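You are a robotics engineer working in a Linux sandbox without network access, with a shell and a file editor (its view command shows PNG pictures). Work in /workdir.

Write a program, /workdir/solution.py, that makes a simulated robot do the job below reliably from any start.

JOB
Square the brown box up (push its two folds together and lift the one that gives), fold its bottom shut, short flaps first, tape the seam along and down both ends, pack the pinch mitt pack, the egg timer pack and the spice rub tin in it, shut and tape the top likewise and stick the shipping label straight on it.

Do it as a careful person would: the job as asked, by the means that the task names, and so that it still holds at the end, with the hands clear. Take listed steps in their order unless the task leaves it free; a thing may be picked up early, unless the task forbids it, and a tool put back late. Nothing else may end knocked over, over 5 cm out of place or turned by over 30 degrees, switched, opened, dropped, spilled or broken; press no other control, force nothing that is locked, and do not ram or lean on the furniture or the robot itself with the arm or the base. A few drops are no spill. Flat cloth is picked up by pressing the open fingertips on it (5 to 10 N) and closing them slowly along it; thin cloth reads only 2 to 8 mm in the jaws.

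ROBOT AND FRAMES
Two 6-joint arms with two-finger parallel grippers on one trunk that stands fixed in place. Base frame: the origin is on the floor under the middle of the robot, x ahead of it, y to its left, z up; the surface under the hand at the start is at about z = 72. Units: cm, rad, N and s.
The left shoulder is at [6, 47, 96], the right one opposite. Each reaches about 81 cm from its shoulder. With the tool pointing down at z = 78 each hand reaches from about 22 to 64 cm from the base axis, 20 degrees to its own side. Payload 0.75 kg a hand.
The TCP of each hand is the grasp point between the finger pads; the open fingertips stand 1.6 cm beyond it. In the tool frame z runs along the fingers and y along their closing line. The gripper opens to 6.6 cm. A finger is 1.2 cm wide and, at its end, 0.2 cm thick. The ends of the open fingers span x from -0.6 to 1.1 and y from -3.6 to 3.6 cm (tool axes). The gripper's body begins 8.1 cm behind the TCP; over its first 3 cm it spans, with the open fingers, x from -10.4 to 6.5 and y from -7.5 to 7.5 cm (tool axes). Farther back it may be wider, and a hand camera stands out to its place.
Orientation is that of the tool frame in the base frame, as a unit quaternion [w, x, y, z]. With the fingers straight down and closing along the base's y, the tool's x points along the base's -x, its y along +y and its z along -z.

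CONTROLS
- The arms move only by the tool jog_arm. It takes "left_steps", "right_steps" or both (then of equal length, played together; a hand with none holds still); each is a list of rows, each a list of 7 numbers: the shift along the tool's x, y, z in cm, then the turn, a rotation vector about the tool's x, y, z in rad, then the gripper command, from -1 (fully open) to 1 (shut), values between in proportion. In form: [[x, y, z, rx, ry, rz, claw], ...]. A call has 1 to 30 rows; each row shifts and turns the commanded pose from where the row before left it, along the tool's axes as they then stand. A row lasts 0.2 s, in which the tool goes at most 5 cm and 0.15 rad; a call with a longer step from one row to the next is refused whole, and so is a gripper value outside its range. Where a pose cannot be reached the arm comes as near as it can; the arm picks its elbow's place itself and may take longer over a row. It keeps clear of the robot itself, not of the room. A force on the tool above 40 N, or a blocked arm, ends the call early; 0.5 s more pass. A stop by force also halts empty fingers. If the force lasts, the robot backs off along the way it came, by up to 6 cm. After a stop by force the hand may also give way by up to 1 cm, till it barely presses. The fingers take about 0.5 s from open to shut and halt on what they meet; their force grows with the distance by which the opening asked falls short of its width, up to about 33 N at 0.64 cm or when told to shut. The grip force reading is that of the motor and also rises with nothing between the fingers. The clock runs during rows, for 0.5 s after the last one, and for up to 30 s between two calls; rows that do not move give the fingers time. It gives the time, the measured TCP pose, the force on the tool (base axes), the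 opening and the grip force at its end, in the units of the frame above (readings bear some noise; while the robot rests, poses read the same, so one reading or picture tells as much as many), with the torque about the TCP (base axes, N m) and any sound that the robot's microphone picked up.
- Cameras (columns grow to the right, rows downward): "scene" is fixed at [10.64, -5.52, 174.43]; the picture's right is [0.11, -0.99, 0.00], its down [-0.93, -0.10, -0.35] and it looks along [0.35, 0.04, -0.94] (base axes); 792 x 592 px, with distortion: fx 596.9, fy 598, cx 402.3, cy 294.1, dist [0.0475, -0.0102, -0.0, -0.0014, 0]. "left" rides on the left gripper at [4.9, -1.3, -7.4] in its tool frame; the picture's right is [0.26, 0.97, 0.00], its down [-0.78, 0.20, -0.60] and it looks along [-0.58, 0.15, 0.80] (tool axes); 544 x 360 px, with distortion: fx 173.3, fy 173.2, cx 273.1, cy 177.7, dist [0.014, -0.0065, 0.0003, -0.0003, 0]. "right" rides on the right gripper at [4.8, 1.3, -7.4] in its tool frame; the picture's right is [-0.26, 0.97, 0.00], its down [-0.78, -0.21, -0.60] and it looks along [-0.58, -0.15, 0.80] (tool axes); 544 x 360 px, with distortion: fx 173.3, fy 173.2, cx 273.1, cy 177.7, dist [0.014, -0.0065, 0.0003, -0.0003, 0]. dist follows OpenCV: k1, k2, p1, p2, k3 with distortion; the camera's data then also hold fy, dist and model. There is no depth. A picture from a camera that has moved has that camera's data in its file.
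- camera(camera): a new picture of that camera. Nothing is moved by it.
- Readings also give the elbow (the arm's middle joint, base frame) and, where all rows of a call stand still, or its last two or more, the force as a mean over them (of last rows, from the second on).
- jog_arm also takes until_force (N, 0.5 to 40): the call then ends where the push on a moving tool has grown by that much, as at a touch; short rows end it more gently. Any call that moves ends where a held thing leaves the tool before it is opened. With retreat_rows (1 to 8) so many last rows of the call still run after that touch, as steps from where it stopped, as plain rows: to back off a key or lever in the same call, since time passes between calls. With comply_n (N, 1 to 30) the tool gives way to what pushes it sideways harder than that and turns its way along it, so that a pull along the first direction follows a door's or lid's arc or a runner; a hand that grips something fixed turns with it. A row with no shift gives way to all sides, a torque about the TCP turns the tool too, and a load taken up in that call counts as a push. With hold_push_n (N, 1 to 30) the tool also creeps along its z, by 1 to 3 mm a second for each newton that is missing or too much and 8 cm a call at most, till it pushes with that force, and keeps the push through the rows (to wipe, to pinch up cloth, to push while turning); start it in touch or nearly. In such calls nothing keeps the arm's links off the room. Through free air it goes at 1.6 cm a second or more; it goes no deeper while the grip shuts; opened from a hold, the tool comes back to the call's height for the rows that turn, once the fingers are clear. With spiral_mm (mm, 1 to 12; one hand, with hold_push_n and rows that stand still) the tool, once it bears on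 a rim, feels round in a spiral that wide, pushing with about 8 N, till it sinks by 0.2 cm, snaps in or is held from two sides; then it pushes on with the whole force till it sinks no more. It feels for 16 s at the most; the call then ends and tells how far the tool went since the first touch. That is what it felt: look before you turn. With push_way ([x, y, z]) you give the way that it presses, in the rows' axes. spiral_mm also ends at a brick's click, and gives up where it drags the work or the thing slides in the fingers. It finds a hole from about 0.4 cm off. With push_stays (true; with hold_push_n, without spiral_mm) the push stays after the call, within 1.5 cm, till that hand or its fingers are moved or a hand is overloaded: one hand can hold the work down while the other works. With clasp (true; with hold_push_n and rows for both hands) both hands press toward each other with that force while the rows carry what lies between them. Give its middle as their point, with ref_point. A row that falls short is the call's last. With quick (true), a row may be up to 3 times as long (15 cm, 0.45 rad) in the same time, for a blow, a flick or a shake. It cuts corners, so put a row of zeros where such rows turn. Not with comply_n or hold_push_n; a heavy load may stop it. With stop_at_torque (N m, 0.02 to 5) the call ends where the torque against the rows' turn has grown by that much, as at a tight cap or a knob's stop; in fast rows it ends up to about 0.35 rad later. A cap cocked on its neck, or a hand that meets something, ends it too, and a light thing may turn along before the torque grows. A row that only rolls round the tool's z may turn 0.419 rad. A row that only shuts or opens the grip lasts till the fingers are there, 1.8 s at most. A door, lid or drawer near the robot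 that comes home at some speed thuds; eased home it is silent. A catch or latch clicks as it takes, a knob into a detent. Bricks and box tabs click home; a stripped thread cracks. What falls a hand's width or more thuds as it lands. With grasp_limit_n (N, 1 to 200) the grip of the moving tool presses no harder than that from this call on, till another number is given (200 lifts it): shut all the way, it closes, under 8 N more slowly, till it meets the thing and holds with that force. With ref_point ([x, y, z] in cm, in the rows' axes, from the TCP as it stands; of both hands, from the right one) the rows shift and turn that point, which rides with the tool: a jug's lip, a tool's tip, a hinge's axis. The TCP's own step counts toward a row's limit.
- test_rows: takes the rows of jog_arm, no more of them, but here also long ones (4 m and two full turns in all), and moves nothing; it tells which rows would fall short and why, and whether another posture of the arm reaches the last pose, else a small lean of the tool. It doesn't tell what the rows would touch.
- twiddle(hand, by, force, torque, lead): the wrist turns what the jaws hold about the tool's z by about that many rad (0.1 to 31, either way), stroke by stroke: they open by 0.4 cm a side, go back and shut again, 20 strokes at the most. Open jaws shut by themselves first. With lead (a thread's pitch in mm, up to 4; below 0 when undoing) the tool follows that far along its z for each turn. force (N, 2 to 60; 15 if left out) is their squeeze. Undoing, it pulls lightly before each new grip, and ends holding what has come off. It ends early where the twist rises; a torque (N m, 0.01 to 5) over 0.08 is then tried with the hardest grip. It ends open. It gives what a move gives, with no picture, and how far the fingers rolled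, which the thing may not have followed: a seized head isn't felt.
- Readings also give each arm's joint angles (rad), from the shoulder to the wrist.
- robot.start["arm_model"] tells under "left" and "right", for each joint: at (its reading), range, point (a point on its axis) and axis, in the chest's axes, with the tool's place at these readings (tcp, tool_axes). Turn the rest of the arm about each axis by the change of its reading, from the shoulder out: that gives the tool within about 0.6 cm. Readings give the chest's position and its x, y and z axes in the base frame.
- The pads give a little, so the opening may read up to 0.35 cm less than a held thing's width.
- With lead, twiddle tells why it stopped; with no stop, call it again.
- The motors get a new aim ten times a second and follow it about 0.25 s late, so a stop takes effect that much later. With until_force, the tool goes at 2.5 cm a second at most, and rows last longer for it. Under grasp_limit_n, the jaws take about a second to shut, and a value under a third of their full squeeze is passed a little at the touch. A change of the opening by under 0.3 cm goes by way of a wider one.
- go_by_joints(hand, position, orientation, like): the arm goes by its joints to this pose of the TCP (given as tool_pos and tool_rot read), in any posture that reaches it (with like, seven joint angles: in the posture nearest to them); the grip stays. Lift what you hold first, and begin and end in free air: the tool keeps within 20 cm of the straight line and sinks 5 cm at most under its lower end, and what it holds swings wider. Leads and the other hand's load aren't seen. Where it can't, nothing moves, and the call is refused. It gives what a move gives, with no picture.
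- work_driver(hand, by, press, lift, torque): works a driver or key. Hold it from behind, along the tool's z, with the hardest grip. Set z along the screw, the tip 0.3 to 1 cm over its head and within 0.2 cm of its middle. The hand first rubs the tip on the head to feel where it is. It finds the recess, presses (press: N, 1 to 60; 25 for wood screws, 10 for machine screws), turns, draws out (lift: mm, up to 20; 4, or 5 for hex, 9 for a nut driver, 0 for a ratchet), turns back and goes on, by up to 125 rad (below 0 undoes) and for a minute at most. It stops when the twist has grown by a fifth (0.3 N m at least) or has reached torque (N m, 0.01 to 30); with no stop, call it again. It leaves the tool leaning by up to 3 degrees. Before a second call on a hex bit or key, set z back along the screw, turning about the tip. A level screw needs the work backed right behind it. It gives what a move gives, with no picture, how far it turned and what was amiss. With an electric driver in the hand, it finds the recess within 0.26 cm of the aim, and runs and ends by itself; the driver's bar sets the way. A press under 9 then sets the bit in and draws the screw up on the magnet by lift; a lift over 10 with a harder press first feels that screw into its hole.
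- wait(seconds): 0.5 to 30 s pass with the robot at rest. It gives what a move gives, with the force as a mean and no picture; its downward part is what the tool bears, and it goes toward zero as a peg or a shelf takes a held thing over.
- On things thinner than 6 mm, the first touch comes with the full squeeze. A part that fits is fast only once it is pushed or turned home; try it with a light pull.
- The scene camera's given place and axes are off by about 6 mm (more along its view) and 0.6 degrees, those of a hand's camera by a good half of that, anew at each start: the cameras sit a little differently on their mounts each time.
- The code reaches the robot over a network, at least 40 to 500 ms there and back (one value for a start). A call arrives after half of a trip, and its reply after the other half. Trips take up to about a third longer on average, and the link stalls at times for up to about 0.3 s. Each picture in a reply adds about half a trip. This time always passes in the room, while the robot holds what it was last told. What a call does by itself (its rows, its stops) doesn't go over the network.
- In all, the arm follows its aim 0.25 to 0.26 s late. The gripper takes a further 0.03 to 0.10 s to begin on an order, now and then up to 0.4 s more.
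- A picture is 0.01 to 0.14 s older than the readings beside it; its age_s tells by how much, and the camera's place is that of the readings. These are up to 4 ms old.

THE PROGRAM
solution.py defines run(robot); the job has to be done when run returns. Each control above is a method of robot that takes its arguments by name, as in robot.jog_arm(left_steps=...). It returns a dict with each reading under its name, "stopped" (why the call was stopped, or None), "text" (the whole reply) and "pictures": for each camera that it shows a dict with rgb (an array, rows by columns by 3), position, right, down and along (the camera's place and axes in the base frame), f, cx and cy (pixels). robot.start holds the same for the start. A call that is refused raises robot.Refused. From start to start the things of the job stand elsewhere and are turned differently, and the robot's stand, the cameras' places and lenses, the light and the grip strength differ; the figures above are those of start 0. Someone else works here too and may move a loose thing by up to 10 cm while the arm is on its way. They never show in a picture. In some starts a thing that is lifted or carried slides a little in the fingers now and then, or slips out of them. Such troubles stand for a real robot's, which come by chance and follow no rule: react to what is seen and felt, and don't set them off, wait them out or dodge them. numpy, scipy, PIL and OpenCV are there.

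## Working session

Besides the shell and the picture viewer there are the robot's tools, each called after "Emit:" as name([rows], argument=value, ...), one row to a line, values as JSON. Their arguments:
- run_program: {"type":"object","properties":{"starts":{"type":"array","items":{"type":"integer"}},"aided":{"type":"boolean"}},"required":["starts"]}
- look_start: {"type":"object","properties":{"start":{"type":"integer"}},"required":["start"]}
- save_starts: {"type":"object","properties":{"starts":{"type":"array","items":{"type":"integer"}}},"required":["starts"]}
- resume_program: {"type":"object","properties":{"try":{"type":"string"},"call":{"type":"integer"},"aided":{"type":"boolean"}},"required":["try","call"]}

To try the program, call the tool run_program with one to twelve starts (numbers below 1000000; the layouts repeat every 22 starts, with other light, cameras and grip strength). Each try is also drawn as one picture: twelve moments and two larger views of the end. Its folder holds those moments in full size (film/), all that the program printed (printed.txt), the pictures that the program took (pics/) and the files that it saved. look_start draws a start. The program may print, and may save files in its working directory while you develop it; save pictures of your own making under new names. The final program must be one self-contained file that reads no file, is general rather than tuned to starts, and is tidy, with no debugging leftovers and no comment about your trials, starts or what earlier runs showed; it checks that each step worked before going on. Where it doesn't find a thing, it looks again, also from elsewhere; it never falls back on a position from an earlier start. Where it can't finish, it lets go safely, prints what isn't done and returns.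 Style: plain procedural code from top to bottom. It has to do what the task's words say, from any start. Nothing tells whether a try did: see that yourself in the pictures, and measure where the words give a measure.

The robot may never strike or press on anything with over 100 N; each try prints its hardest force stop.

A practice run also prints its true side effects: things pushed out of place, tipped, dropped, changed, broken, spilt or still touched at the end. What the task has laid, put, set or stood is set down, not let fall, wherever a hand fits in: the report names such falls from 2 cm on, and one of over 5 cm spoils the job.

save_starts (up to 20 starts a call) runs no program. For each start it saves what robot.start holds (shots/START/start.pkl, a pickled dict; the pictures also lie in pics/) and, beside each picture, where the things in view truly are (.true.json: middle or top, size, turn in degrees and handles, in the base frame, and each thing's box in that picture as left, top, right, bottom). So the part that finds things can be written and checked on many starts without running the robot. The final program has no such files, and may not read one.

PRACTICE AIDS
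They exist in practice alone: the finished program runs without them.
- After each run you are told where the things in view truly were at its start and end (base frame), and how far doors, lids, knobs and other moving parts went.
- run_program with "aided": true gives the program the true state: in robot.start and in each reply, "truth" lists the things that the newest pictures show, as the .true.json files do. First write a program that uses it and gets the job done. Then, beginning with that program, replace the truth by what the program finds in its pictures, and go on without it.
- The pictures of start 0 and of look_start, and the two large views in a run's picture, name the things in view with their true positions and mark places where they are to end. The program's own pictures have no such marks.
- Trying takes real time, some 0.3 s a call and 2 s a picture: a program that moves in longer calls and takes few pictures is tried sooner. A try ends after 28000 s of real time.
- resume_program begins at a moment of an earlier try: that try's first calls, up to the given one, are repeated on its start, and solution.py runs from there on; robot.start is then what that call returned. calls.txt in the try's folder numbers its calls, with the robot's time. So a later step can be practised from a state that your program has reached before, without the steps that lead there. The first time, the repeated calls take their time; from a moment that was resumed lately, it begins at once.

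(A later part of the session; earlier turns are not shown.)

```bash
cd /workdir && cat src/60_gun.py
```

```text
# ---------------------------------------------------------------- the tape gun
# A grip is the tool's pose in the gun's axes.

GUN_TO_TOOL = frame(-UP, V(0, 1, 0))
SHALLOW, DEEP = at_tip(V(-5.5, -1.7, -2.45), GUN_TO_TOOL), (V(-5.8, -1.7, -3.9), GUN_TO_TOOL)
GUN = np.vstack([circle(ROLLER, 1.2)[::2] + UP * w for w in (-2.9, 2.6)] + [circle(ROLL, 5.5) + UP * w for w in (-2.5, 2.5)]
                + [[(u, v, w) for v in (-2.8, -0.6) for u, w in ((-4, -2.9), (-15.3, -1.5), (-15.3, 1.5))]])


def gun_tool(roller, G, grip):
    """The tool pose that puts the held gun's roller at a point, with the gun's axes G."""
    return roller + G @ (grip[0] - ROLLER), G @ grip[1]


def carry_gun(grip):
    S['gun grip'] = grip
    S['held']['right'] = (GUN - grip[0]) @ grip[1]
    S['weight']['right'] = (V(3, -0.5, 0) - grip[0]) @ grip[1], UP * 4.0


def upright(heading, lean):
    """The gun's axes when it stands on its roller and leans toward a level heading (rad), the way it is drawn."""
    way = rz(heading)[:, 0]
    u, w = -UP * cosd(lean) - way * sind(lean), np.cross(UP, way)
    return np.column_stack([u, np.cross(w, u), w])


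def roll_over(place, grip):
    """Tool poses that come down to the lying gun, roll it up with its head resting on the table, and lift it upright.

    Also returns the joint angles to begin from.
    """
    G0, foot = standing(place)
    p = foot + G0 @ ((grip[0] + V(0, 0.2, 0)) * V(1, 1, 0))
    solid = np.vstack([GUN - grip[0], (hand_points('right', 1.5) + V(0, 0, 0.45)) @ grip[1].T])

    def way(swing):
        tools = []
        for angle in range(0, 91, 10):
            heading = place[2] + np.radians(swing) * angle / 90
            G = rz(heading) @ turn((1, 0, 0), angle) @ turn((0, 0, 1), -np.interp(angle, (45, 90), (0, 20)))
            tools.append((p - UP * (solid @ G.T)[:, 2].min() - G0[:, 1] * 3 * angle / 90, G @ grip[1]))
        lifted = tools[-1][0] + UP * 17 + G0[:, 0] * 6, upright(heading + np.pi, 20) @ grip[1]
        return from_above(tools[0], 7) + tools[1:] + [lifted, shifted(lifted, V(-2, 8, 8))]

    swing, q = choose('right', way, (0, -12, -24, -36, -48), ['gun', 'table'], 1.5)
    return way(swing), q


def take_gun():
    """Grips the gun's handle where it lies and rolls it upright."""
    def above(place):
        note_gun(place)
        return roll_over(place, SHALLOW)[1], 5.0

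    seen = look_for('tape gun', 'right', find_gun, S['gun'], 12, distance=24)
    place = hover_over('tape gun', 'right', above, find_gun, seen)
    if not S['goes'] and np.hypot(*(place - S['gun place'])[:2]) > 4:
        S['gun place'] = place
    way = roll_over(place, SHALLOW)[0][1:]
    move(right=shifted(way[0], UP * 3), step=1.5)
    settle('right')
    check_unmoved('tape gun', gun_shape, RED, place, ['right'], -1)
    move(right=way[0], step=1)
    settle('right')
    set_grip('right', 0)
    show('gun', ['right'])
    check_grip('right', 'tape gun', 1.2, 2.8)
    del S['room']['gun']
    move(right=way[1:-2], step=1, twist=0.08)
    carry_gun(SHALLOW)
    S['put back']['right'] = lay_gun
    move(right=way[-2:], step=1.5, twist=0.1)
    check_grip('right', 'tape gun', 1.2, 2.8)


def deepen_grip():
    """The left hand holds the gun while the right takes it deeper in its fingers, where it cannot twist."""
    G, roller = upright(np.pi, 10), V(36, -10, 99)
    travel('right', gun_tool(roller, G, S['gun grip']))
    settle('right')
    grasp = roller + G @ (V(-12.1, -1.7, 0) - ROLLER), frame(G[:, 2], -G[:, 1])
    shallow, deep = gun_tool(roller, G, SHALLOW), gun_tool(roller, G, DEEP)
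    travel('left', shifted(grasp, -G[:, 2] * 8), 5.0)
    settle('left')
    state('before handover', 'left')
    check_grip('right', 'tape gun', 1.2, 2.8)
    move(left=grasp, step=1.2)
    set_grip('left', 0)
    show('both')
    check_grip('left', 'tape gun', 1.2, 2.8)
    del S['weight']['right']
    set_grip('right', 3.6)
    move(right=[shifted(shallow, -G[:, 0] * 0.7), shifted(deep, -G[:, 0] * 0.3), deep], step=0.5, rest=2, until_force=40)
    show('in')
    went_in = np.linalg.norm(pose('right')[0] - deep[0]) < 0.9
    if not went_in:
        move(right=shallow, step=0.5, until_force=40)
    set_grip('right', 0)
    carry_gun(DEEP if went_in else SHALLOW)
    set_grip('left', 5)
    move(left=shifted(grasp, -G[:, 2] * 12), step=2)
    show('deep')
    check_grip('right', 'tape gun', 0.7, 2.4 * went_in)


def lay_gun():
    """Lays the gun down on its side where it belongs."""
    way = roll_over(S['gun place'], S['gun grip'])[0][:0:-1]
    travel('right', ease('right', way)[1])
    move(right=[way[1], shifted(way[2], UP * 0.5)], step=1.5, twist=0.1)
    move(right=[shifted(tool, UP * 0.3) for tool in way[3:-1]] + way[-1:], step=1, twist=0.08)
    show('laid', ['right'])
    forget_load('right')
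    set_grip('right', 2.6)
    set_grip('right', 5)
    move(right=shifted(way[-1], UP * 9), step=1.5)
    note_gun(S['gun place'])
    note_gun(look_for('tape gun', 'right', find_gun, S['gun'], 12, distance=24))


# ---------------------------------------------------------------- taping
# A stop of the roller is how much nearer than the box's middle it is, how far above the top, and the gun's lean.

def roller_pose(place, top, near, height, lean):
    middle, along, _ = box_axes(place)
    return middle - along * near + UP * (top + height), upright(place[2] + np.pi, lean)


def taping_ease(place, top):
    """How easily the right arm draws the gun over a box at this place, and from which joint angles."""
    stops = ((-4, 9, 15), (-15.5, 4, 17), (-15.7, -4.8, 17), (-12.3, 1.6, 17), (11.5, 1.2, 30), (13.6, -5.5, 50), (17, -5, 30), (18, 5, 20))
    poses, blocks = [roller_pose(place, top, *stop) for stop in stops], room(['box', 'gun', 'table'])
    score, q = ease('right', [gun_tool(*one, DEEP) for one in poses], blocks, 1.5)
    return min(score, 0.4 + clearance(np.vstack([roller + (GUN - ROLLER) @ G.T for roller, G in poses]), blocks) / 3), q


def taping_place(rim):
    def ease_at(place):
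        return min(fold_ease(place, rim, False), taping_ease(place, rim)[0] + 0.3)

    return best_place(V(39.5, -14, np.radians(3)), (38.5, 39.5, 40.5), np.arange(-20, -10, 1.5), (0, 3, 6), ease_at)


def pinning_ways(place, top):
    """Two ways for the open left hand: down astride the near part of the seam, and from there over to the left flap."""
    middle, along, across = box_axes(place)

    def ways(style):
        first, second, dip = style

        def tool(near, left, height, angle, lean=50):
            back = -along * cosd(angle) + across * sind(angle)
            return at_tip(middle - along * near + across * left + UP * (top + height), frame(leaning(-back, lean), np.cross(back, UP)))

        return ([tool(6, 0, height, first) for height in (8, 2.5, 0)],
                [tool(6, 0, 4, first), tool(6, 9, 4, first, dip), tool(3, 11, 4, 60, dip), tool(0, 5.8, 3, second), tool(0, 5.8, 0, second)])

    styles = [(first, second, dip) for dip in (30, 50) for second in (90, 100, 80) for first in (25, 18, 33)]
    style, q = choose('left', lambda style: sum(ways(style), []), styles, ['box'], 6.6)
    return (q, *ways(style))


def press_down(hand, tool, newtons):
    """Presses the fingertips down with a force, on a surface that is about where this pose has them."""
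    for _ in range(2):
        move(**{hand: pressing(hand, tool, tool[0] + tool[1][:, 2] * 1.6, -UP * newtons)}, step=0.5, rest=2)
        lower = tool[0][2] - pose(hand)[0][2]
        note('     press', hand, round(-lower, 2), force(hand).round())
        if lower < 0.25:
            return
        tool = shifted(tool, -UP * min(lower, 1))


def line_gun_up(top):
    """Holds the gun over the seam, and measures with the left camera how it sits in the hand."""
    travel('right', taping_ease(S['box'], top)[1])
    settle('right')
    p, R = pose('right')

    def placed(slip):
        G = R @ DEEP[1].T @ rot(slip[3:])
        return G, p - G @ (DEEP[0] - slip[[0, 2, 1]])

    def shape(slip):
        stand = placed(slip)
        return joined(outline([(TAPE_ROLL, *stand), (TAPE_END, *stand)]), outline([(HANDLE, *stand)], [(TAPE_ROLL, *stand)]))

    G, middle = placed(np.zeros(6))
    cams = [watch('left', middle + G @ V(6, -2, 0), 19, np.degrees(S['box'][2]) + heading, (15, 30, 0)) for heading in (175, 150)]
    slip, match = refined(cams, shape, lambda cam: np.maximum(ORANGE(cam), RED(cam)), np.zeros(6), (1, 1, 0.3, 0.02, 0.08, 0.02), 1.5)
    G, middle = placed(slip)
    note('   gun slip', slip[:3], np.degrees(slip[3:]), round(match, 2), 'ERR', 'red tape gun' in H['truth'] and (middle - H['truth']['red tape gun']['centre']) @ G)
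    if match < 0.35:
        raise Trouble('the tape gun does not sit in the hand as it should')
    carry_gun(((p - middle) @ G, G.T @ R))


def draw_tape(place, top):
    """Draws the tape up the far end, along the seam and down the near end, and cuts it there."""
    middle, along, across = box_axes(place)
    off = np.zeros(2)  # how much nearer and higher than expected the roller meets the box
    start = -4.1 if S['stance'] == 'upright' else -4.8  # on the upright box, just above the end of the bottom's tape

    def roller_at(near, height, lean, toward=0.0, upward=0.0):
        point, G = roller_pose(place, top, near + off[0], height + off[1], lean)
        return pressing('right', gun_tool(point, G, S['gun grip']), point, -along * toward + UP * upward)

    def roller():
        p, R = pose('right')
        return p + R @ S['gun grip'][1].T @ (ROLLER - S['gun grip'][0])

    def twist():
        return V(*S['reading']['right_wrist_torque']) @ across

    def draw(*stops, step=0.5, rest=1):
        """Returns how far above the top the roller has got."""
        move(right=[roller_at(*stop) for stop in stops], step=step, twist=0.06, rest=rest)
        note(str(V(*stops[-1])), '[%d] roller a %.2f z %.2f y %.2f' % (H['n'], (middle - roller()) @ along, roller()[2] - TABLE - top, (roller() - middle) @ across), 'F', force('right').round(), 'T %.2f' % twist(), gap('right'), off)
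        return roller()[2] - TABLE - top - off[1]

    def press_on_wall(*stop):
        """The twist on the wrist tells how hard the roller presses."""
        free, lever, inward = twist(), (pose('right')[0] - roller())[2] / 100, np.sign(stop[3])
        for _ in range(4):
            draw(stop, rest=3)
            missing = (stop[3] + (twist() - free) / lever) * inward
            note('     missing %.1f' % missing)
            if missing < 1.2:
                return
            if ((middle - roller()) @ along - stop[0]) * inward > 2.2:
                break
            off[0] += inward * missing / 2.6
        raise Trouble('the box slides away from the tape gun')

    draw((-13, 8, 17), (-15.5, 4, 17), (-15.7, 1, 17), step=2)
    q, astride, aside = pinning_ways(place, top)
    travel('left', q, 6.6)
    check_box_unmoved()
    settle('left')
    move(left=astride[1], step=0.7)
    press_down('left', astride[2], 20)
    draw((-15.7, start, 17), step=1)
    settle('right')
    press_on_wall(-13.6, start, 17, 6.2)
    lag = -0.8 - draw((-13.6, -0.8, 17, 6.2, 2))
    draw((-13.4, 0.2 + lag, 17, 5, 2), (-12.9, 1.0 + lag, 17, 4, 2), (-12.3, 1.6 + lag, 17, 1.5, 2), (-11.5, 1.6 + lag, 17, 0.5))
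    note('     stretch far end')
    off[0] = 0
    off[1] = np.clip(draw((-11.5, 1.2, 17, 0.5, -10), rest=2) - 1.2, -1.2, 1.2)
    draw((-11.5, 1.2, 17, 0.5, -10), (-2, 1.2, 17, 0.5, -10))
    move(left=aside[:-1], grips={'left': 3.0}, step=2)
    settle('left')
    press_down('left', aside[-1], 21)
    off[1] += np.clip(draw((7, 1.2, 23, 0.5, -10)) - 1.2, -0.6, 0.6)
    draw((10.5, 1.2, 25, 0.5, -10), (11.3, 1.2, 30, 0.5, -7))
    note('     stretch seam')
    draw((12.8, 0.9, 40, 0, -3), (14, -0.3, 50), rest=0)
    while draw((14.4, -1.5, 50), rest=2) > -0.7:
        off[0] += 0.7
        if off[0] > 3:
            raise Trouble('the tape gun does not get round the near edge')
    press_on_wall(13.6, -1.5, 50, -6.2)
    draw((13.6, -5.5, 50, -6.2, -1))
    note('     stretch near end')
    draw((13.6, -5.5, 34, -3))
    draw((17, -5, 30), (18, 5, 20), step=1)
    move(left=shifted(aim('left'), across * 8 + UP * 10), step=2)


def tape_contrast(cam, top):
    """How well the tape stands out from the card beside it, at points up the far wall, along the seam and down the near wall."""
    place = refined([cam], box_shape(S['stance']), CARD, S['box'], (0.3, 0.3, 0.02, 0.02, 0.01, 0.01, 0.01, 0.01))[0]
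    middle, along, across = box_axes(place)
    stretches = [(along * end * LONG - UP * down, along * end) for end in (1, -1) for down in np.arange(1.2, 4.9, 0.3)]
    line, normals = np.swapaxes(stretches + [(along * out, UP) for out in range(-11, 12)], 0, 1)
    line = line + middle + UP * top
    pixels = project(cam, line[:, None] + across * V(-1.1, -0.7, 0.7, 1.1, -4.4, -3.8, 3.8, 4.4)[:, None])
    colour = np.log(sample(cam['soft'], pixels) + 8)
    seen = (sample(cam['free'], pixels).min(1) > 0.5) & (((cam['position'] - line) * normals).sum(1) > 3)
    differs = np.linalg.norm(colour[:, :4].mean(1) - colour[:, 4:].mean(1), axis=1) * seen
    note('   tape', H['n'], (place - S['box'])[:3], *[' '.join('%d' % (100 * x) for x in part[::2]) + ' |' for part in np.split(differs, (13, 26))])
    return differs


def seam_is_taped(top):
    """Tells whether the flaps stay shut and the tape shows all the way, looking from beyond both ends of the box."""
    if find_box(*[(box_numbers(S['box'], 90, long), S['stance']) for long in (90, 50)]):
        return False
    middle, along, _ = box_axes(S['box'])
    shows = 0
    for (distance, swings), end in itertools.product(((10.5, (25, 35, 45, 55)), (13, (50, 60, 40))), (1, -1)):
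        target, heading = middle + along * end * LONG + UP * (top - 3), np.degrees(S['box'][2]) + 90 - 90 * end
        cam = watch('right', target, distance, heading, (50, 42, 58), -end * V(*swings), 0.7)
        shows = np.maximum(shows, tape_contrast(cam, top))
        if shows.min() > 0.14:
            return True
    return False


def tape_seam():
    top = RIMS[S['stance']] + 0.12
    if S['goes'] and seam_is_taped(top):
        return
    bring_box(taping_place(RIMS[S['stance']]), 2.5, 6)
    take_gun()
    deepen_grip()
    line_gun_up(top)
    draw_tape(S['box'][:3], top)
    th('taped')
    lay_gun()
    if not seam_is_taped(top):
        raise Trouble('the tape has not stuck all the way')
```

```bash
cd /workdir && cat src/30_see.py
```

```text
# ---------------------------------------------------------------- cameras

FINGER_PARTS = (((0.1, 0, 1.7), (1.5, 0.3, 1.7), (3.0, 0, -4.3), (2.9, 1.6, -4.3), (-1.4, 0, -5.5), (-0.5, 0, -6.6)),
                ((3.6, 0, -5.0), (3.3, 2.2, -4.5), (3.4, 2.4, -6.0), (3.0, 0, -6.7), (-0.5, 0, -6.7), (2.8, 2.0, -6.9)))


def project(cam, points):
    d = np.asarray(points, float) - cam['position']
    z = np.maximum(d @ cam['along'], 0.05)
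    x, y = np.clip(d @ cam['right'] / z, -6, 6), np.clip(d @ cam['down'] / z, -6, 6)
    k1, k2, p1, p2 = cam['dist'][:4]
    r2 = np.minimum(x * x + y * y, 3.8)
    radial = 1 + k1 * r2 + k2 * r2 * r2
    return np.stack([cam['cx'] + cam['f'] * (x * radial + 2 * p1 * x * y + p2 * (r2 + 2 * x * x)),
                     cam['cy'] + cam['fy'] * (y * radial + p1 * (r2 + 2 * y * y) + 2 * p2 * x * y)], -1)


def rays(cam, pixels):
    K = np.array([[cam['f'], 0, cam['cx']], [0, cam['fy'], cam['cy']], [0, 0, 1.0]])
    flat = cv2.undistortPoints(np.asarray(pixels, float).reshape(-1, 1, 2), K, V(*cam['dist'])).reshape(-1, 2)
    return flat[:, :1] * cam['right'] + flat[:, 1:] * cam['down'] + cam['along']


def on_plane(cam, pixels, point, normal=UP):
    d = rays(cam, pixels)
    return cam['position'] + d * ((point - cam['position']) @ normal / (d @ normal))[:, None]


def sample(image, pixels):
    pixels = np.asarray(pixels, np.float32)
    if pixels.ndim == 2:
        return sample(image, pixels[None])[0]
    return cv2.remap(image, pixels[..., 0], pixels[..., 1], cv2.INTER_LINEAR)


def nudged(cam, by):
    """The camera shifted by by[:3] and turned by by[3:] about its pivot (for a hand, the TCP)."""
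    R = rot(by[3:6])
    return dict(cam, position=cam['pivot'] + by[:3] + R @ (cam['position'] - cam['pivot']),
                right=R @ cam['right'], down=R @ cam['down'], along=R @ cam['along'])


def hand_error(hand, q, error):
    """The shift and turn from a hand camera's given pose to its real one."""
    (p0, R0), (p, R) = forward(hand, q), true_pose(hand, q, error)
    return np.r_[p + R @ error[12:15] - p0, rotvec(R @ rot(error[15:18]) @ R0.T)]


def arm_balls(hand):
    """Middles and radii of balls that cover an arm."""
    elbow, wrist, p, R = arm_points(hand, joints(hand))
    links = ((shoulder(hand), elbow, 4.5), (elbow, wrist, 3.8), (wrist, p - R[:, 2] * 12, 3.8),
             (p + R @ V(0, -6, -9.5), p + R @ V(0, 6, -9.5), 3.2), (p + R @ V(5, 0, -9), p + R @ V(-8, 0, -12.5), 3.6))
    balls = [(a + (b - a) * t, radius) for a, b, radius in links for t in np.linspace(0, 1, 9)]
    return balls + [(p + R @ V(0.3, side * (gap(hand) / 2 + t), 1 - 8 * t), 0.9 + 2 * t)
                    for side in (-1, 1) for t in np.linspace(0, 1, 8)]


def prepared(name, picture):
    """A picture with its colour planes, what the arms leave free of it, and its corrected camera."""
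    cam = {key: picture[key] for key in ('rgb', 'position', 'right', 'down', 'along', 'f', 'fy', 'cx', 'cy', 'dist')}
    cam['soft'] = cv2.GaussianBlur(picture['rgb'].astype(np.float32), (0, 0), 0.7)
    cam['hsv'] = cv2.cvtColor(cam['soft'] / 255, cv2.COLOR_RGB2HSV)
    free = np.ones(cam['rgb'].shape[:2], np.uint8)
    for middle, radius in [ball for hand in HANDS if hand != name for ball in arm_balls(hand)]:
        depth = (middle - cam['position']) @ cam['along']
        if depth > radius:
            cv2.circle(free, project(cam, middle).astype(int).tolist(), int(cam['f'] * radius / depth), 0, -1)
    if name == 'scene':
        cam['pivot'], correction = cam['position'], S['error']['scene']
    else:
        p, R = read_pose(name)
        for side in (-1, 1):
            for part in FINGER_PARTS:
                corners = (V(*part) + V(0, gap(name) / 2, 0)) * V(1, side, 1) @ R.T + p
                cv2.fillConvexPoly(free, cv2.convexHull(project(cam, corners).astype(np.int32)), 0)
        cam.update(pivot=p, joints=joints(name))
        correction = hand_error(name, cam['joints'], S['error'][name])
    cam['free'] = cv2.erode(free, np.ones((7, 7), np.uint8), borderValue=0).astype(np.float32)
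    return dict(nudged(cam, correction), name=name, given=cam, pivot=cam['pivot'] + correction[:3])


def look(name):
    return prepared(name, S['robot'].camera(camera=name)['pictures'][name])


def bearing(hand, point):
    """The heading (degrees) from a point to a hand's shoulder."""
    return np.degrees(np.arctan2(*(shoulder(hand) - point)[1::-1]))


def watch(hand, target, distance=24, heading=None, rises=(65, 50, 80, 35), swings=(0, 25, -25, 50, -50, 90, -90, 180), tilt=0.27):
    """Takes a hand to where its camera sees a point well, if it can from this heading (degrees), and takes a picture."""
    if heading is None:
        heading = bearing(hand, target)

    def way(style):
        swing, rise, side = style
        back = rz(np.radians(heading + swing))[:, 0]
        z = leaning(-back, 90 - rise)
        return [(target - z * distance, frame(z, side * np.cross(UP, back)) @ ry(tilt))]

    travel(hand, best_option(hand, way, itertools.product(swings, rises, (1, -1)), (), 6.6)[2], 6.6)
    S['watcher'] = hand
    return look(hand)


def coloured(hues, pale, dark=0.08, glare=0.0):
    """A function that tells for each pixel how well it has a hue in this range and is neither paler nor darker.

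    Bright pixels may be paler by so much glare.
    """
    def tone(cam):
        h, s, v = np.moveaxis(cam['hsv'], -1, 0)
        return ((h - hues[0]) % 360 <= (hues[1] - hues[0]) % 360) * np.clip((s + glare * v - pale) / 0.1, 0, 1) * (v > dark)
    return tone


def bright(cam):
    return np.clip(np.log(cam['hsv'][..., 2] + 0.02) / 1.6 + 1, 0, 1)


def dim(cam):
    return 1 - bright(cam)


RED, BLUE, GREEN = coloured((340, 19), 0.18), coloured((185, 230), 0.18, glare=0.1), coloured((68, 160), 0.17, glare=0.13)
CARD, LIT_CARD, ORANGE = coloured((20, 52), 0.19, 0.16), coloured((20, 52), 0.19, 0.45), coloured((20, 45), 0.5, 0.2)


def edge_points(edges, spacing=0.6):
    """Points along edges (start, end, further directions), with each one's tangent and those directions."""
    rows = []
    for a, b, *directions in edges:
        a, b = V(*a), V(*b)
        n = max(1, round(np.linalg.norm(b - a) / spacing))
        rows += [(a + (b - a) * t, unit(b - a), *directions) for t in (np.arange(n) + 0.5) / n]
    return np.array(rows).transpose(1, 0, 2)


def rectangle(x0, x1, y0, y1):
    return V((x0, y0, 0), (x1, y0, 0), (x1, y1, 0), (x0, y1, 0))


def circle(middle, radius):
    return V(*[(middle[0] + radius * cosd(a), middle[1] + radius * sind(a), 0) for a in range(0, 360, 15)])


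def prism(ring, low, high, spacing=0.6):
    """An upright convex solid: its edge points with the normals of the faces that meet there, and its planes."""
    following = np.roll(ring, -1, 0)
    sides = [unit(np.cross(b - a, UP)) for a, b in zip(ring, following)]
    edges = []
    for i, (a, b) in enumerate(zip(ring, following)):
        edges += [(a + UP * low, b + UP * low, sides[i], -UP), (a + UP * high, b + UP * high, sides[i], UP),
                  (a + UP * low, a + UP * high, sides[i - 1], sides[i])]
    return edge_points(edges, spacing), V(*sides, UP, -UP), np.r_[(sides * ring).sum(1), high, -low]


def cuboid(size, spacing=0.6):
    return prism(rectangle(-size[0] / 2, size[0] / 2, -size[1] / 2, size[1] / 2), 0, size[2], spacing)


def sideways(cam, points, tangents, outward):
    """Unit steps outward from an edge, square to the line of sight."""
    step = np.cross(points - cam['position'], tangents)
    return step * (np.sign((step * outward).sum(1)) / (np.linalg.norm(step, axis=1) + 1e-9))[:, None]


def pierced(part, origin, ways, farthest):
    """Which of the rays from an origin meet a placed solid within so many times their length."""
    (_, normals, levels), R, at = part
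    normals = normals @ np.linalg.inv(R)
    speed = ways @ normals.T + 1e-12
    meets = (levels - normals @ (origin - at)) / speed
    enters, leaves = np.where(speed < 0, meets, 0).max(1), np.where(speed > 0, meets, np.inf).min(1)
    return enters < np.minimum(leaves, farthest)


def outline(parts, screens=()):
    """The shape of placed solids (solid, axes, place) of one colour: their joint outline, where no screen hides it."""
    points = np.vstack([solid[0][0] @ R.T + at for solid, R, at in parts])
    tangents, first, second = np.concatenate([solid[0][1:] @ R.T for solid, R, _ in parts], 1)

    def seen_by(cam):
        view = points - cam['position']
        seen = (first * view).sum(1) * (second * view).sum(1) < 0
        beside = view + 0.4 * sideways(cam, points, tangents, first + second)
        for part in parts:
            seen &= ~pierced(part, cam['position'], beside, np.inf)
        for part in screens:
            seen &= ~pierced(part, cam['position'], view, 0.99)
        return seen

    return points, tangents, first + second, seen_by


def rim(solid, R, at):
    """The shape of those top edges of a placed solid whose side faces a camera sees."""
    points, tangents, sides, _ = solid[0][:, solid[0][3, :, 2] == 1] @ R.T
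    points = points + at
    return points, tangents, R[:, 2] - sides, lambda cam: (sides * (points - cam['position'])).sum(1) < -2


def joined(*shapes):
    return (*[np.vstack(group) for group in list(zip(*shapes))[:3]], lambda cam: np.hstack([shape[3](cam) for shape in shapes]))


def drawn(edges, R, at):
    """The shape of placed edges that are never hidden."""
    points, tangents, outward = edges @ R.T
    return points + at, tangents, outward, lambda cam: np.ones(len(points), bool)


def ring_edges(ring):
    return [(a, b, unit(np.cross(b - a, UP))) for a, b in zip(ring, np.roll(ring, -1, 0))]


def search(cams, shape, tone, start, span, turns, step=1.0, enough=1.0):
    """Tries a shape at places (x, y, heading, ...) round a start. Returns the one where a tone differs most across its edges.

    No edge counts for more than a difference that is enough.
    """
    xs, ys = (np.arange(-np.ceil(half / step), np.ceil(half / step) + 1) * step for half in np.broadcast_to(span, 2))
    shifts = V(*[(x, y, 0) for x in xs for y in ys])
    images = [np.dstack([tone(cam), cam['free']]).astype(np.float32) for cam in cams]
    best = (-np.inf, None)
    for by in turns:
        numbers = start + np.eye(len(start))[2] * by
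        points, tangents, outward, seen_by = shape(numbers)
        score = -1e-4 * np.linalg.norm(shifts, axis=1)
        for cam, image in zip(cams, images):
            use = np.flatnonzero(seen_by(cam) & ((points - cam['position']) @ cam['along'] > 2))
            use = use[::max(1, round(len(use) / 50))]
            if len(use):
                out = sideways(cam, points[use], tangents[use], outward[use]) * step * 0.8
                inner, outer = (sample(image, project(cam, shifts[:, None] + points[use] + side)) for side in (-out, out))
                score = score + (np.clip(inner[..., 0] - outer[..., 0], -enough, enough) * inner[..., 1] * outer[..., 1]).mean(1)
        numbers[:2] += shifts[score.argmax(), :2]
        best = max(best, (score.max(), numbers), key=lambda entry: entry[0])
    return best[1]


def contrast(cams, shape, tone, step=0.6):
    """How much more of a tone there is inside a shape's edges than outside, where they show; 0 if too little shows."""
    points, tangents, outward, seen_by = shape
    total = weight = 0.0
    for cam in cams:
        image, out = np.dstack([tone(cam), cam['free']]).astype(np.float32), sideways(cam, points, tangents, outward) * step
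        inner, outer = (sample(image, project(cam, points + side)) for side in (-out, out))
        shows = inner[:, 1] * outer[:, 1] / max(1, seen_by(cam).sum()) * seen_by(cam)
        total, weight = total + shows @ (inner[:, 0] - outer[:, 0]), weight + shows.sum()
    return total / max(weight, 0.4)


def find_edges(cam, points, tangents, outward, reach, inside, free):
    """Beside each projected point, the nearest strong edge that has the right colour on its inner side."""
    centre = project(cam, points)
    along = project(cam, points + 0.1 * tangents) - centre
    normal = np.stack([along[:, 1], -along[:, 0]], 1) / (np.linalg.norm(along, axis=1)[:, None] + 1e-9)
    normal *= np.sign(((project(cam, points + 0.1 * outward) - centre) * normal).sum(1) + 1e-9)[:, None]
    offsets = np.linspace(-reach, reach, int(min(8 * reach, 80)) + 1)
    line = centre[:, None] + offsets[None, :, None] * normal[:, None]
    step = 0.7 * normal[:, None]
    strength = np.linalg.norm(sample(cam['soft'], line + step) - sample(cam['soft'], line - step), axis=2)
    score = np.minimum(strength, 54 + 0.1 * strength) * np.exp(-0.5 * (offsets / reach) ** 2)
    score *= sample(inside, line - 2.5 * normal[:, None]) * sample(free, line)
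    best = score.argmax(1)
    return line[np.arange(len(best)), best], normal, score.max(1) > 12, sample(free, centre) > 0.5


def fit_edges(cams, shape, start, spread, inside, reaches, slack=(0.25, 0.006)):
    """Fits a shape's numbers, and a small error of each camera, to the edges in the pictures.

    shape(numbers) gives edge points, tangents and outward directions, and a function that tells which of
    them a camera can see. Returns the numbers, the cameras' errors, the count and the share of the
    visible points that lie on an edge, and the information matrix.
    """
    n = len(start)
    x0 = np.r_[start, np.zeros(6 * len(cams))]
    weight = 1 / np.r_[spread, np.tile(np.repeat(slack, 3), len(cams))]
    masks, x = [(inside(cam).astype(np.float32), cam['free']) for cam in cams], x0.copy()

    def posed(x):
        return [nudged(cam, x[n + 6 * i:n + 6 * i + 6]) for i, cam in enumerate(cams)]

    for reach in reaches:
        points, tangents, outward, seen_by = shape(x[:n])
        found, visible = [], 0
        for cam, mask in zip(posed(x), masks):
            target, normal, good, free = find_edges(cam, points, tangents, outward, reach, *mask)
            seen = seen_by(cam) & ((points - cam['position']) @ cam['along'] > 2)
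            found.append((good & seen, target[good & seen], normal[good & seen]))
            visible += (seen & free).sum()

        def misses(x):
            points = shape(x[:n])[0]
            return np.concatenate([((project(cam, points[use]) - target) * normal).sum(1)
                                   for cam, (use, target, normal) in zip(posed(x), found)])

        scale = max(0.5, reach / 4)
        miss = misses(x)
        J = np.column_stack([(misses(x + 1e-4 * e) - miss) / 1e-4 for e in np.eye(len(x))])
        dx = np.zeros(len(x))
        for _ in range(8):
            w = 1 / (1 + ((miss + J @ dx) / scale) ** 2) / (2 * scale) ** 2
            information = J.T @ (J * w[:, None]) + np.diag(weight ** 2)
            dx = -np.linalg.solve(information, J.T @ (w * miss) + weight ** 2 * (x - x0))
        x = x + dx
    hits = int((np.abs(misses(x)) < 1.0).sum())
    return x[:n], x[n:].reshape(-1, 6), hits, hits / max(visible, 1), information
```

```bash
cd /workdir && cat src/25_plan.py && cat src/37_boxsee.py && cat src/45_survey.py
```

```text
# ---------------------------------------------------------------- keeping clear of things

def hand_points(hand, opening):
    """Points on the outside of the gripper, in tool axes."""
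    half = opening / 2
    one_side = [(x + (x_base - x) * t, half + thick * t, 1.6 - 7.1 * t) for t in (0, 0.25, 0.5, 0.75, 1)
                for x, x_base in ((-0.35, -2.3), (0.85, 3.3)) for thick in (0, 2.2)]
    one_side += [(-2, 7.5, -8.1), (2, 7.5, -8.1), (-2, 7.5, -11), (2, 7.5, -11), (-2, 3.7, -8.1), (2, 3.7, -8.1),
                (4.5, 3, -10.5), (-10.4, 2.2, -11.8), (-8.5, 2.2, -10), (-6, 2.2, -12), (-7.5, 2.2, -15.5),
                (3, 3, -15), (-3, 3, -15), (3, 3.5, -21), (-3, 3.5, -21)]
    lens = [(x, SIDE[hand] * y, z) for x, y, z in ((6.5, 1.3, -8), (5, 1.3, -6.9), (5.5, 2.6, -8), (5.5, 0, -8))]
    return np.vstack([one_side, V(*one_side) * V(1, -1, 1), lens])


def arm_cloud(hand, q, opening=None):
    """Points on the gripper, on what it holds and under the forearm."""
    elbow, wrist = arm_points(hand, q)[:2]
    p, R = true_pose(hand, q)
    points = hand_points(hand, S['grip'][hand] if opening is None else opening)
    points = np.vstack([points, S['held'].get(hand, np.zeros((0, 3)))])
    return np.vstack([points @ R.T + p, [elbow + (wrist - elbow) * t - 3.5 * UP for t in (0.3, 0.55, 0.8)]])


def block(middle, size, R=np.eye(3)):
    return V(*middle), R, V(*size) / 2


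def clearance(points, blocks):
    """The least distance of any point from any block; below zero where one is inside."""
    least = np.inf
    for middle, R, half in blocks:
        d = np.abs((points - middle) @ R) - half
        least = min(least, (np.linalg.norm(np.maximum(d, 0), axis=1) + np.minimum(d.max(1), 0)).min())
    return least


def room(without=()):
    return [one for name, blocks in S['room'].items() if name not in without for one in blocks]


def other_arm(hand):
    """Blocks around the other hand and its forearm."""
    other = HANDS[hand == 'left']
    elbow, wrist, p, R = arm_points(other, S['aim'][other])
    blocks = [block(p + R @ V(0.3, 0, -3), (5, S['grip'][other] + 4, 9), R), block(p + R @ V(1.5, 0, -9.5), (9, 15, 4), R),
              block(p + R @ V(-3.5, 0, -13), (14, 6, 6), R), block(p + R @ V(0, 0, -19), (7, 7, 8), R),
              block((elbow + wrist) / 2, (7, 7, 30), frame(wrist - elbow, np.cross(UP, wrist - elbow)))]
    if other in S['held']:
        low, high = S['held'][other].min(0), S['held'][other].max(0)
        blocks.append(block(p + R @ (low + high) / 2, high - low, R))
    return blocks


def pointing(hand, p, target, roll=0.0):
    """Joint angles that put the tool at p, pointing at a target, with this angle of the last joint."""
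    z = unit(target - p)
    for q in sorted(postures(hand, p, frame(z, V(0.3, 1, 0.1))), key=lambda q: abs(q[3])):
        q[5] = roll
        if allowed(q, 0.1):
            return q
    return None


def raised(hand, q, by):
    p, R = true_pose(hand, q)
    back = unit((shoulder(hand) - p) * V(1, 1, 0))
    for draw in (0, 0.5, 1):
        up = joints_for(hand, (p + (UP + draw * back) * by, R), q)
        if allowed(up):
            return up
    return q


def ease(hand, way, blocks=(), opening=None):
    """How easily an arm follows a list of tool poses (below 0: not at all), and from which joint angles."""
    rows = [way[0]] + straight({hand: way[0]}, {hand: way}, 3.0, 0.12)[hand]
    best = (-np.inf, None)
    for q in joints_for(hand, way[0]):
        path = follow(hand, rows, q)
        if path is not None:
            path = np.array(path)
            spare = np.minimum(path - Q_LOW, Q_HIGH - path).min(0)
            score = min(1, np.abs(path[:, 4]).min() / 0.45, spare.min() / 0.2, (path[:, 2].min() - CRANK) / 0.4)
            if blocks:
                score = min(score, clearance(np.vstack([arm_cloud(hand, q, opening) for q in path]), blocks) / 2)
            best = max(best, (score - 0.02 * np.abs(path[:, 3]).mean(), q), key=lambda entry: entry[0])
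    return best


def best_option(hand, way_for, options, without=(), opening=None):
    """The ease of the option whose way the arm follows best, that option, and the joint angles to begin from."""
    best, blocks = (0, None, None), room(without)
    for option in options:
        score, q = ease(hand, way_for(option), blocks, opening)
        if score > best[0] + (0.05 if best[2] is not None else 0):
            best = score, option, q
        if score > 0.9:
            break
    return best


def choose(hand, *plan):
    score, option, q = best_option(hand, *plan)
    note('   choose', hand, (round(score, 2), option))
    if q is None:
        raise Trouble('the %s hand has no way to do the next step' % hand)
    return option, q


def both(way):
    """The arguments of move for a function that gives each hand's way."""
    return {hand: way(hand) for hand in HANDS}


def from_above(tool, height=9):
    return [shifted(tool, UP * height), tool]


def travel(hand, goal, opening=None, margin=2.5):
    """Takes a hand through free air to a tool pose or to joint angles, by the joints and clear of things.

    If the other hand has only been taking a picture, it gets out of the way first.
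    """
    watcher, S['watcher'] = S['watcher'], None
    if watcher not in (None, hand):
        park(watcher)
    if opening is not None and hand not in S['held']:
        S['grip'][hand] = opening
    start, obstacles = S['aim'][hand], [*S['room'].values(), other_arm(hand)]
    goals = joints_for(hand, goal) if isinstance(goal, tuple) else [goal] * (goal is not None)
    if not goals:
        raise Trouble('a place is out of the %s hand\'s reach' % hand)
    end = min(goals, key=lambda q: np.abs(q - start).sum() + abs(q[3]))

    def gaps(path):
        cloud = np.vstack([arm_cloud(hand, q) for q in path])
        return V(*[clearance(cloud, blocks) for blocks in obstacles])

    need = np.minimum(margin, gaps([start, end]) - 0.3)
    routes = [[]] + [[raised(hand, start, by), raised(hand, end, by)] for by in (5, 10, 18)]
    for x, y, z in ((32, 22, 106), (30, 36, 108), (32, 28, 116)):
        p = V(x, -y * SIDE[hand], z)
        via = pointing(hand, p, p - UP, (start[5] + end[5]) / 2)
        if via is not None:
            routes += [[via], [raised(hand, start, 10), via, raised(hand, end, 10)]]
    best = (-np.inf, None)
    for route in routes:
        stops = [start] + route + [end]
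        path = [q for a, b in zip(stops, stops[1:]) for q in joint_line(hand, a, b)]
        best = max(best, ((gaps(path) - need).min(), path), key=lambda entry: entry[0])
        if best[0] >= 0:
            break
    tight(hand, best[0], dict(zip([*S['room'], 'arm'], zip(gaps([end]), gaps(best[1])))))
    if (gaps(best[1]) < np.minimum(need, 0.5) - 0.7).any():
        raise Trouble('the %s hand finds no free way' % hand)
    if run_joints(hand, best[1]) and run_joints(hand, joint_line(hand, S['aim'][hand], end)):
        raise Trouble('the %s hand was stopped on its way' % hand)


def park(hand):
    p = V(30, -34 * SIDE[hand], 104)
    travel(hand, pointing(hand, p, p - UP))


# ---------------------------------------------------------------- finding the opened box
# Its numbers: its place, its skew, and how far the two short and the two long flaps of its open end are folded.

LONG, WIDE, HIGH, FLAP = 12.4, 8.4, 5.05, 8.2  # half the outer length, width and wall height; a flap's length
WALLS = prism(V((12, -8.4, 0), (12.4, -8, 0), (12.4, 8, 0), (12, 8.4, 0), (-12, 8.4, 0), (-12.4, 8, 0), (-12.4, -8, 0),
                (-12, -8.4, 0)), -HIGH, HIGH, 0.9)
SHORT_FLAP, LONG_FLAP = (prism(rectangle(0, 0.4, -half, half), 0, 8.1, 0.9) for half in (7.7, 11.7))
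HINGES = ((SHORT_FLAP, np.pi, 12, 4.68), (SHORT_FLAP, 0, 12, 4.68), (LONG_FLAP, np.pi / 2, 8, HIGH), (LONG_FLAP, -np.pi / 2, 8, HIGH))
# How the box is turned, how high its middle is, and how far the flaps of its other end are folded.
STANCES = {'on its side': (turn((1, 0, 0), 90), WIDE, 0), 'upside down': (np.eye(3), HIGH + 8.1, 0),
           'on its end': (turn((0, 1, 0), -90), LONG, 90), 'upright': (np.eye(3), HIGH + 0.4, 90)}


def box_axes(place):
    """The box's middle on the table, its long axis and its cross axis."""
    along = rz(place[2])[:, 0]
    return V(place[0], place[1], TABLE), along, np.cross(UP, along)


def box_parts(numbers, stance):
    """The walls and the flaps as placed solids."""
    turned, height, shut = STANCES[stance]
    skew = V((1, np.sin(numbers[3]), 0), (0, np.cos(numbers[3]), 0), (0, 0, 1))
    R, at = rz(numbers[2]) @ turned @ skew, V(numbers[0], numbers[1], TABLE + height)
    if stance == 'on its side':
        at += R[:, 1] * 8 - UP * 8
    parts = [(WALLS, R, at)]
    for end, angles in ((R, numbers[4:8]), (R * V(1, 1, -1), np.radians([shut] * 4))):
        for (flap, heading, out, up), angle in zip(HINGES, angles):
            parts.append((flap, end @ rz(heading) @ ry(-angle), at + end @ rz(heading) @ V(out, 0, up)))
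    return parts


def box_shape(stance):
    return lambda numbers: outline(box_parts(numbers, stance))


def box_numbers(place, short=0, long=0, skew=0):
    return np.r_[place[:3], np.radians([skew, short, short, long, long])]


def note_box(numbers, stance):
    S['box'], S['stance'] = numbers, stance
    R, at = standing(numbers)
    points = (outline(box_parts(numbers, stance))[0] - at) @ R
    S['room']['box'] = [block(at + R @ (points.min(0) + points.max(0)) / 2, np.ptp(points, axis=0), R)]


def fit_box(cams, numbers, stance, most=24):
    shape = box_shape(stance)
    numbers = search(cams, shape, CARD, numbers, 12, turns(most, 4), 1.2)
    numbers, match = refined(cams, shape, CARD, numbers, (1, 1, 0.1, 0.06, 0.1, 0.1, 0.1, 0.1))
    return match * (0.5 + 0.5 * contrast(cams, shape(numbers), CARD, 1)), numbers, stance


def find_box(*guesses):
    """Looks at the box with all cameras and notes it. Tells which of the guesses (numbers, stance) is right.

    The first guess is the one expected; another has to fit clearly better.
    """
    note_box(*guesses[0])
    for distance, heading, most in ((27, 105, 24), (33, 130, 48)):
        middle = S['room']['box'][0][0]
        cams = [watch(hand, middle, distance, -heading * SIDE[hand]) for hand in HANDS] + [look('scene')]
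        fits = [fit_box(cams, *guess, most) for guess in guesses]
        best = int(np.argmax([fit[0] - 0.05 * (i > 0) for i, fit in enumerate(fits)]))
        told('box', fits[best][1], *[fit[0] for fit in fits])
        if fits[best][0] > 0.5:
            note_box(*fits[best][1:])
            return best
    raise Trouble('the box is not to be seen as it should stand')


def check_box_unmoved():
    check_unmoved('box', box_shape(S['stance']), CARD, S['box'])
VIEWS = {'right': (((-4, -6, 24), 0.3), ((0, -22, 18), 0.0), ((-2, -18, 18), 1.6), ((-13, -6, 20), 1.7),
                   ((-2, 6, 22), 0.2), ((-4, -2, 22), -1.4)),
         'left': (((-6, 18, 24), 0.3), ((2, 26, 17), 0.0), ((0, 24, 18), 1.6), ((-12, 20, 20), 1.5),
                  ((-10, 14, 18), -1.4), ((2, 28, 26), -1.2))}


def measure_arms():
    """Finds the flat box and looks at it from several postures of each arm, which tells the arms' errors."""
    for hand in HANDS:
        park(hand)
    scene, usual = look('scene'), V(38, -15, -np.pi / 2)
    place = find_flat([scene], usual, (18, 24), 45)
    if place is None:
        place = look_for('flat box', 'right', find_flat, usual, 20, 45, distance=32)
    views = [camera_against_flat(scene, place)]
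    for hand in HANDS:
        for offset, roll in VIEWS[hand]:
            middle = V(place[0], place[1], TABLE) + 8 * rz(place[2])[:, 0]
            p = middle + offset
            p[0] = np.clip(p[0], 28, 44)
            for _ in range(8):
                q = pointing(hand, p, middle, roll)
                if q is not None and q[2] > 0.6:
                    break
                p = p + 3 * unit((shoulder(hand) - p) * V(0.3, 1, 0))
            travel(hand, q)
            views.append(camera_against_flat(look(hand), place))
            if views[-1]:
                place = calibrate([view for view in views if view], place)
        park(hand)
        if sum(bool(view) and view['name'] == hand for view in views) < 3:
            raise Trouble('the %s camera does not show the flat box well enough' % hand)
    note('   views', ''.join(view['name'][0] if view else '-' for view in views))
    told('flat', place)
    note_flat(place)


def find_everything():
    """Finds the things to pack, the tape gun and the label, and the tray and the leaflet that are to be kept clear of."""
    cams = [watch('right', V(64, -16, 82), 26, -150), look('scene')]
    leaflet = find_leaflet(cams, V(64, -18, -np.pi / 2), (18, 26))
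    if leaflet is not None:
        R = leaflet_axes(leaflet)
        S['room']['leaflet'] = [block(standing(leaflet)[1] + R @ V(0, 15, -3), (42, 30, 6), R)]
    note_gun(look_for('tape gun', 'right', find_gun, V(42, -53, 0), 18, distance=26))
    S['gun place'] = S['gun']
    park('right')
    near = V(41, 20, 0, TABLE + 0.4)
    cams = [watch('left', standing(near, 2)[1], 27)]
    for name in SIZES:
        place = find_thing(cams, near, 24, name)
        note_thing(name, look_for(name, 'left', find_thing, near, 24, name) if place is None else place)
    near = np.mean([S[name][:3] for name in SIZES], 0)
    tray = find_tray([watch('left', standing(near)[1], 30), look('scene')], near, 3)
    S['tray'] = look_for('tray', 'left', find_tray, near, 5, distance=30) if tray is None else tray
    S['room']['tray'] = [block(standing(S['tray'], 0.4)[1], TRAY, rz(S['tray'][2]))]
    note_label(look_for('label', 'left', find_label, V(63, 15, 0), 18))
    feet = [middle + R @ (half * (x, y, 0)) for name in ('box', 'tray', 'feeder', 'gun')
            for middle, R, half in S['room'][name] for x in (-1, 1) for y in (-1, 1)]
    S['known table'] = cv2.convexHull(np.float32(feet)[:, :2].copy())
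    park('left')
```

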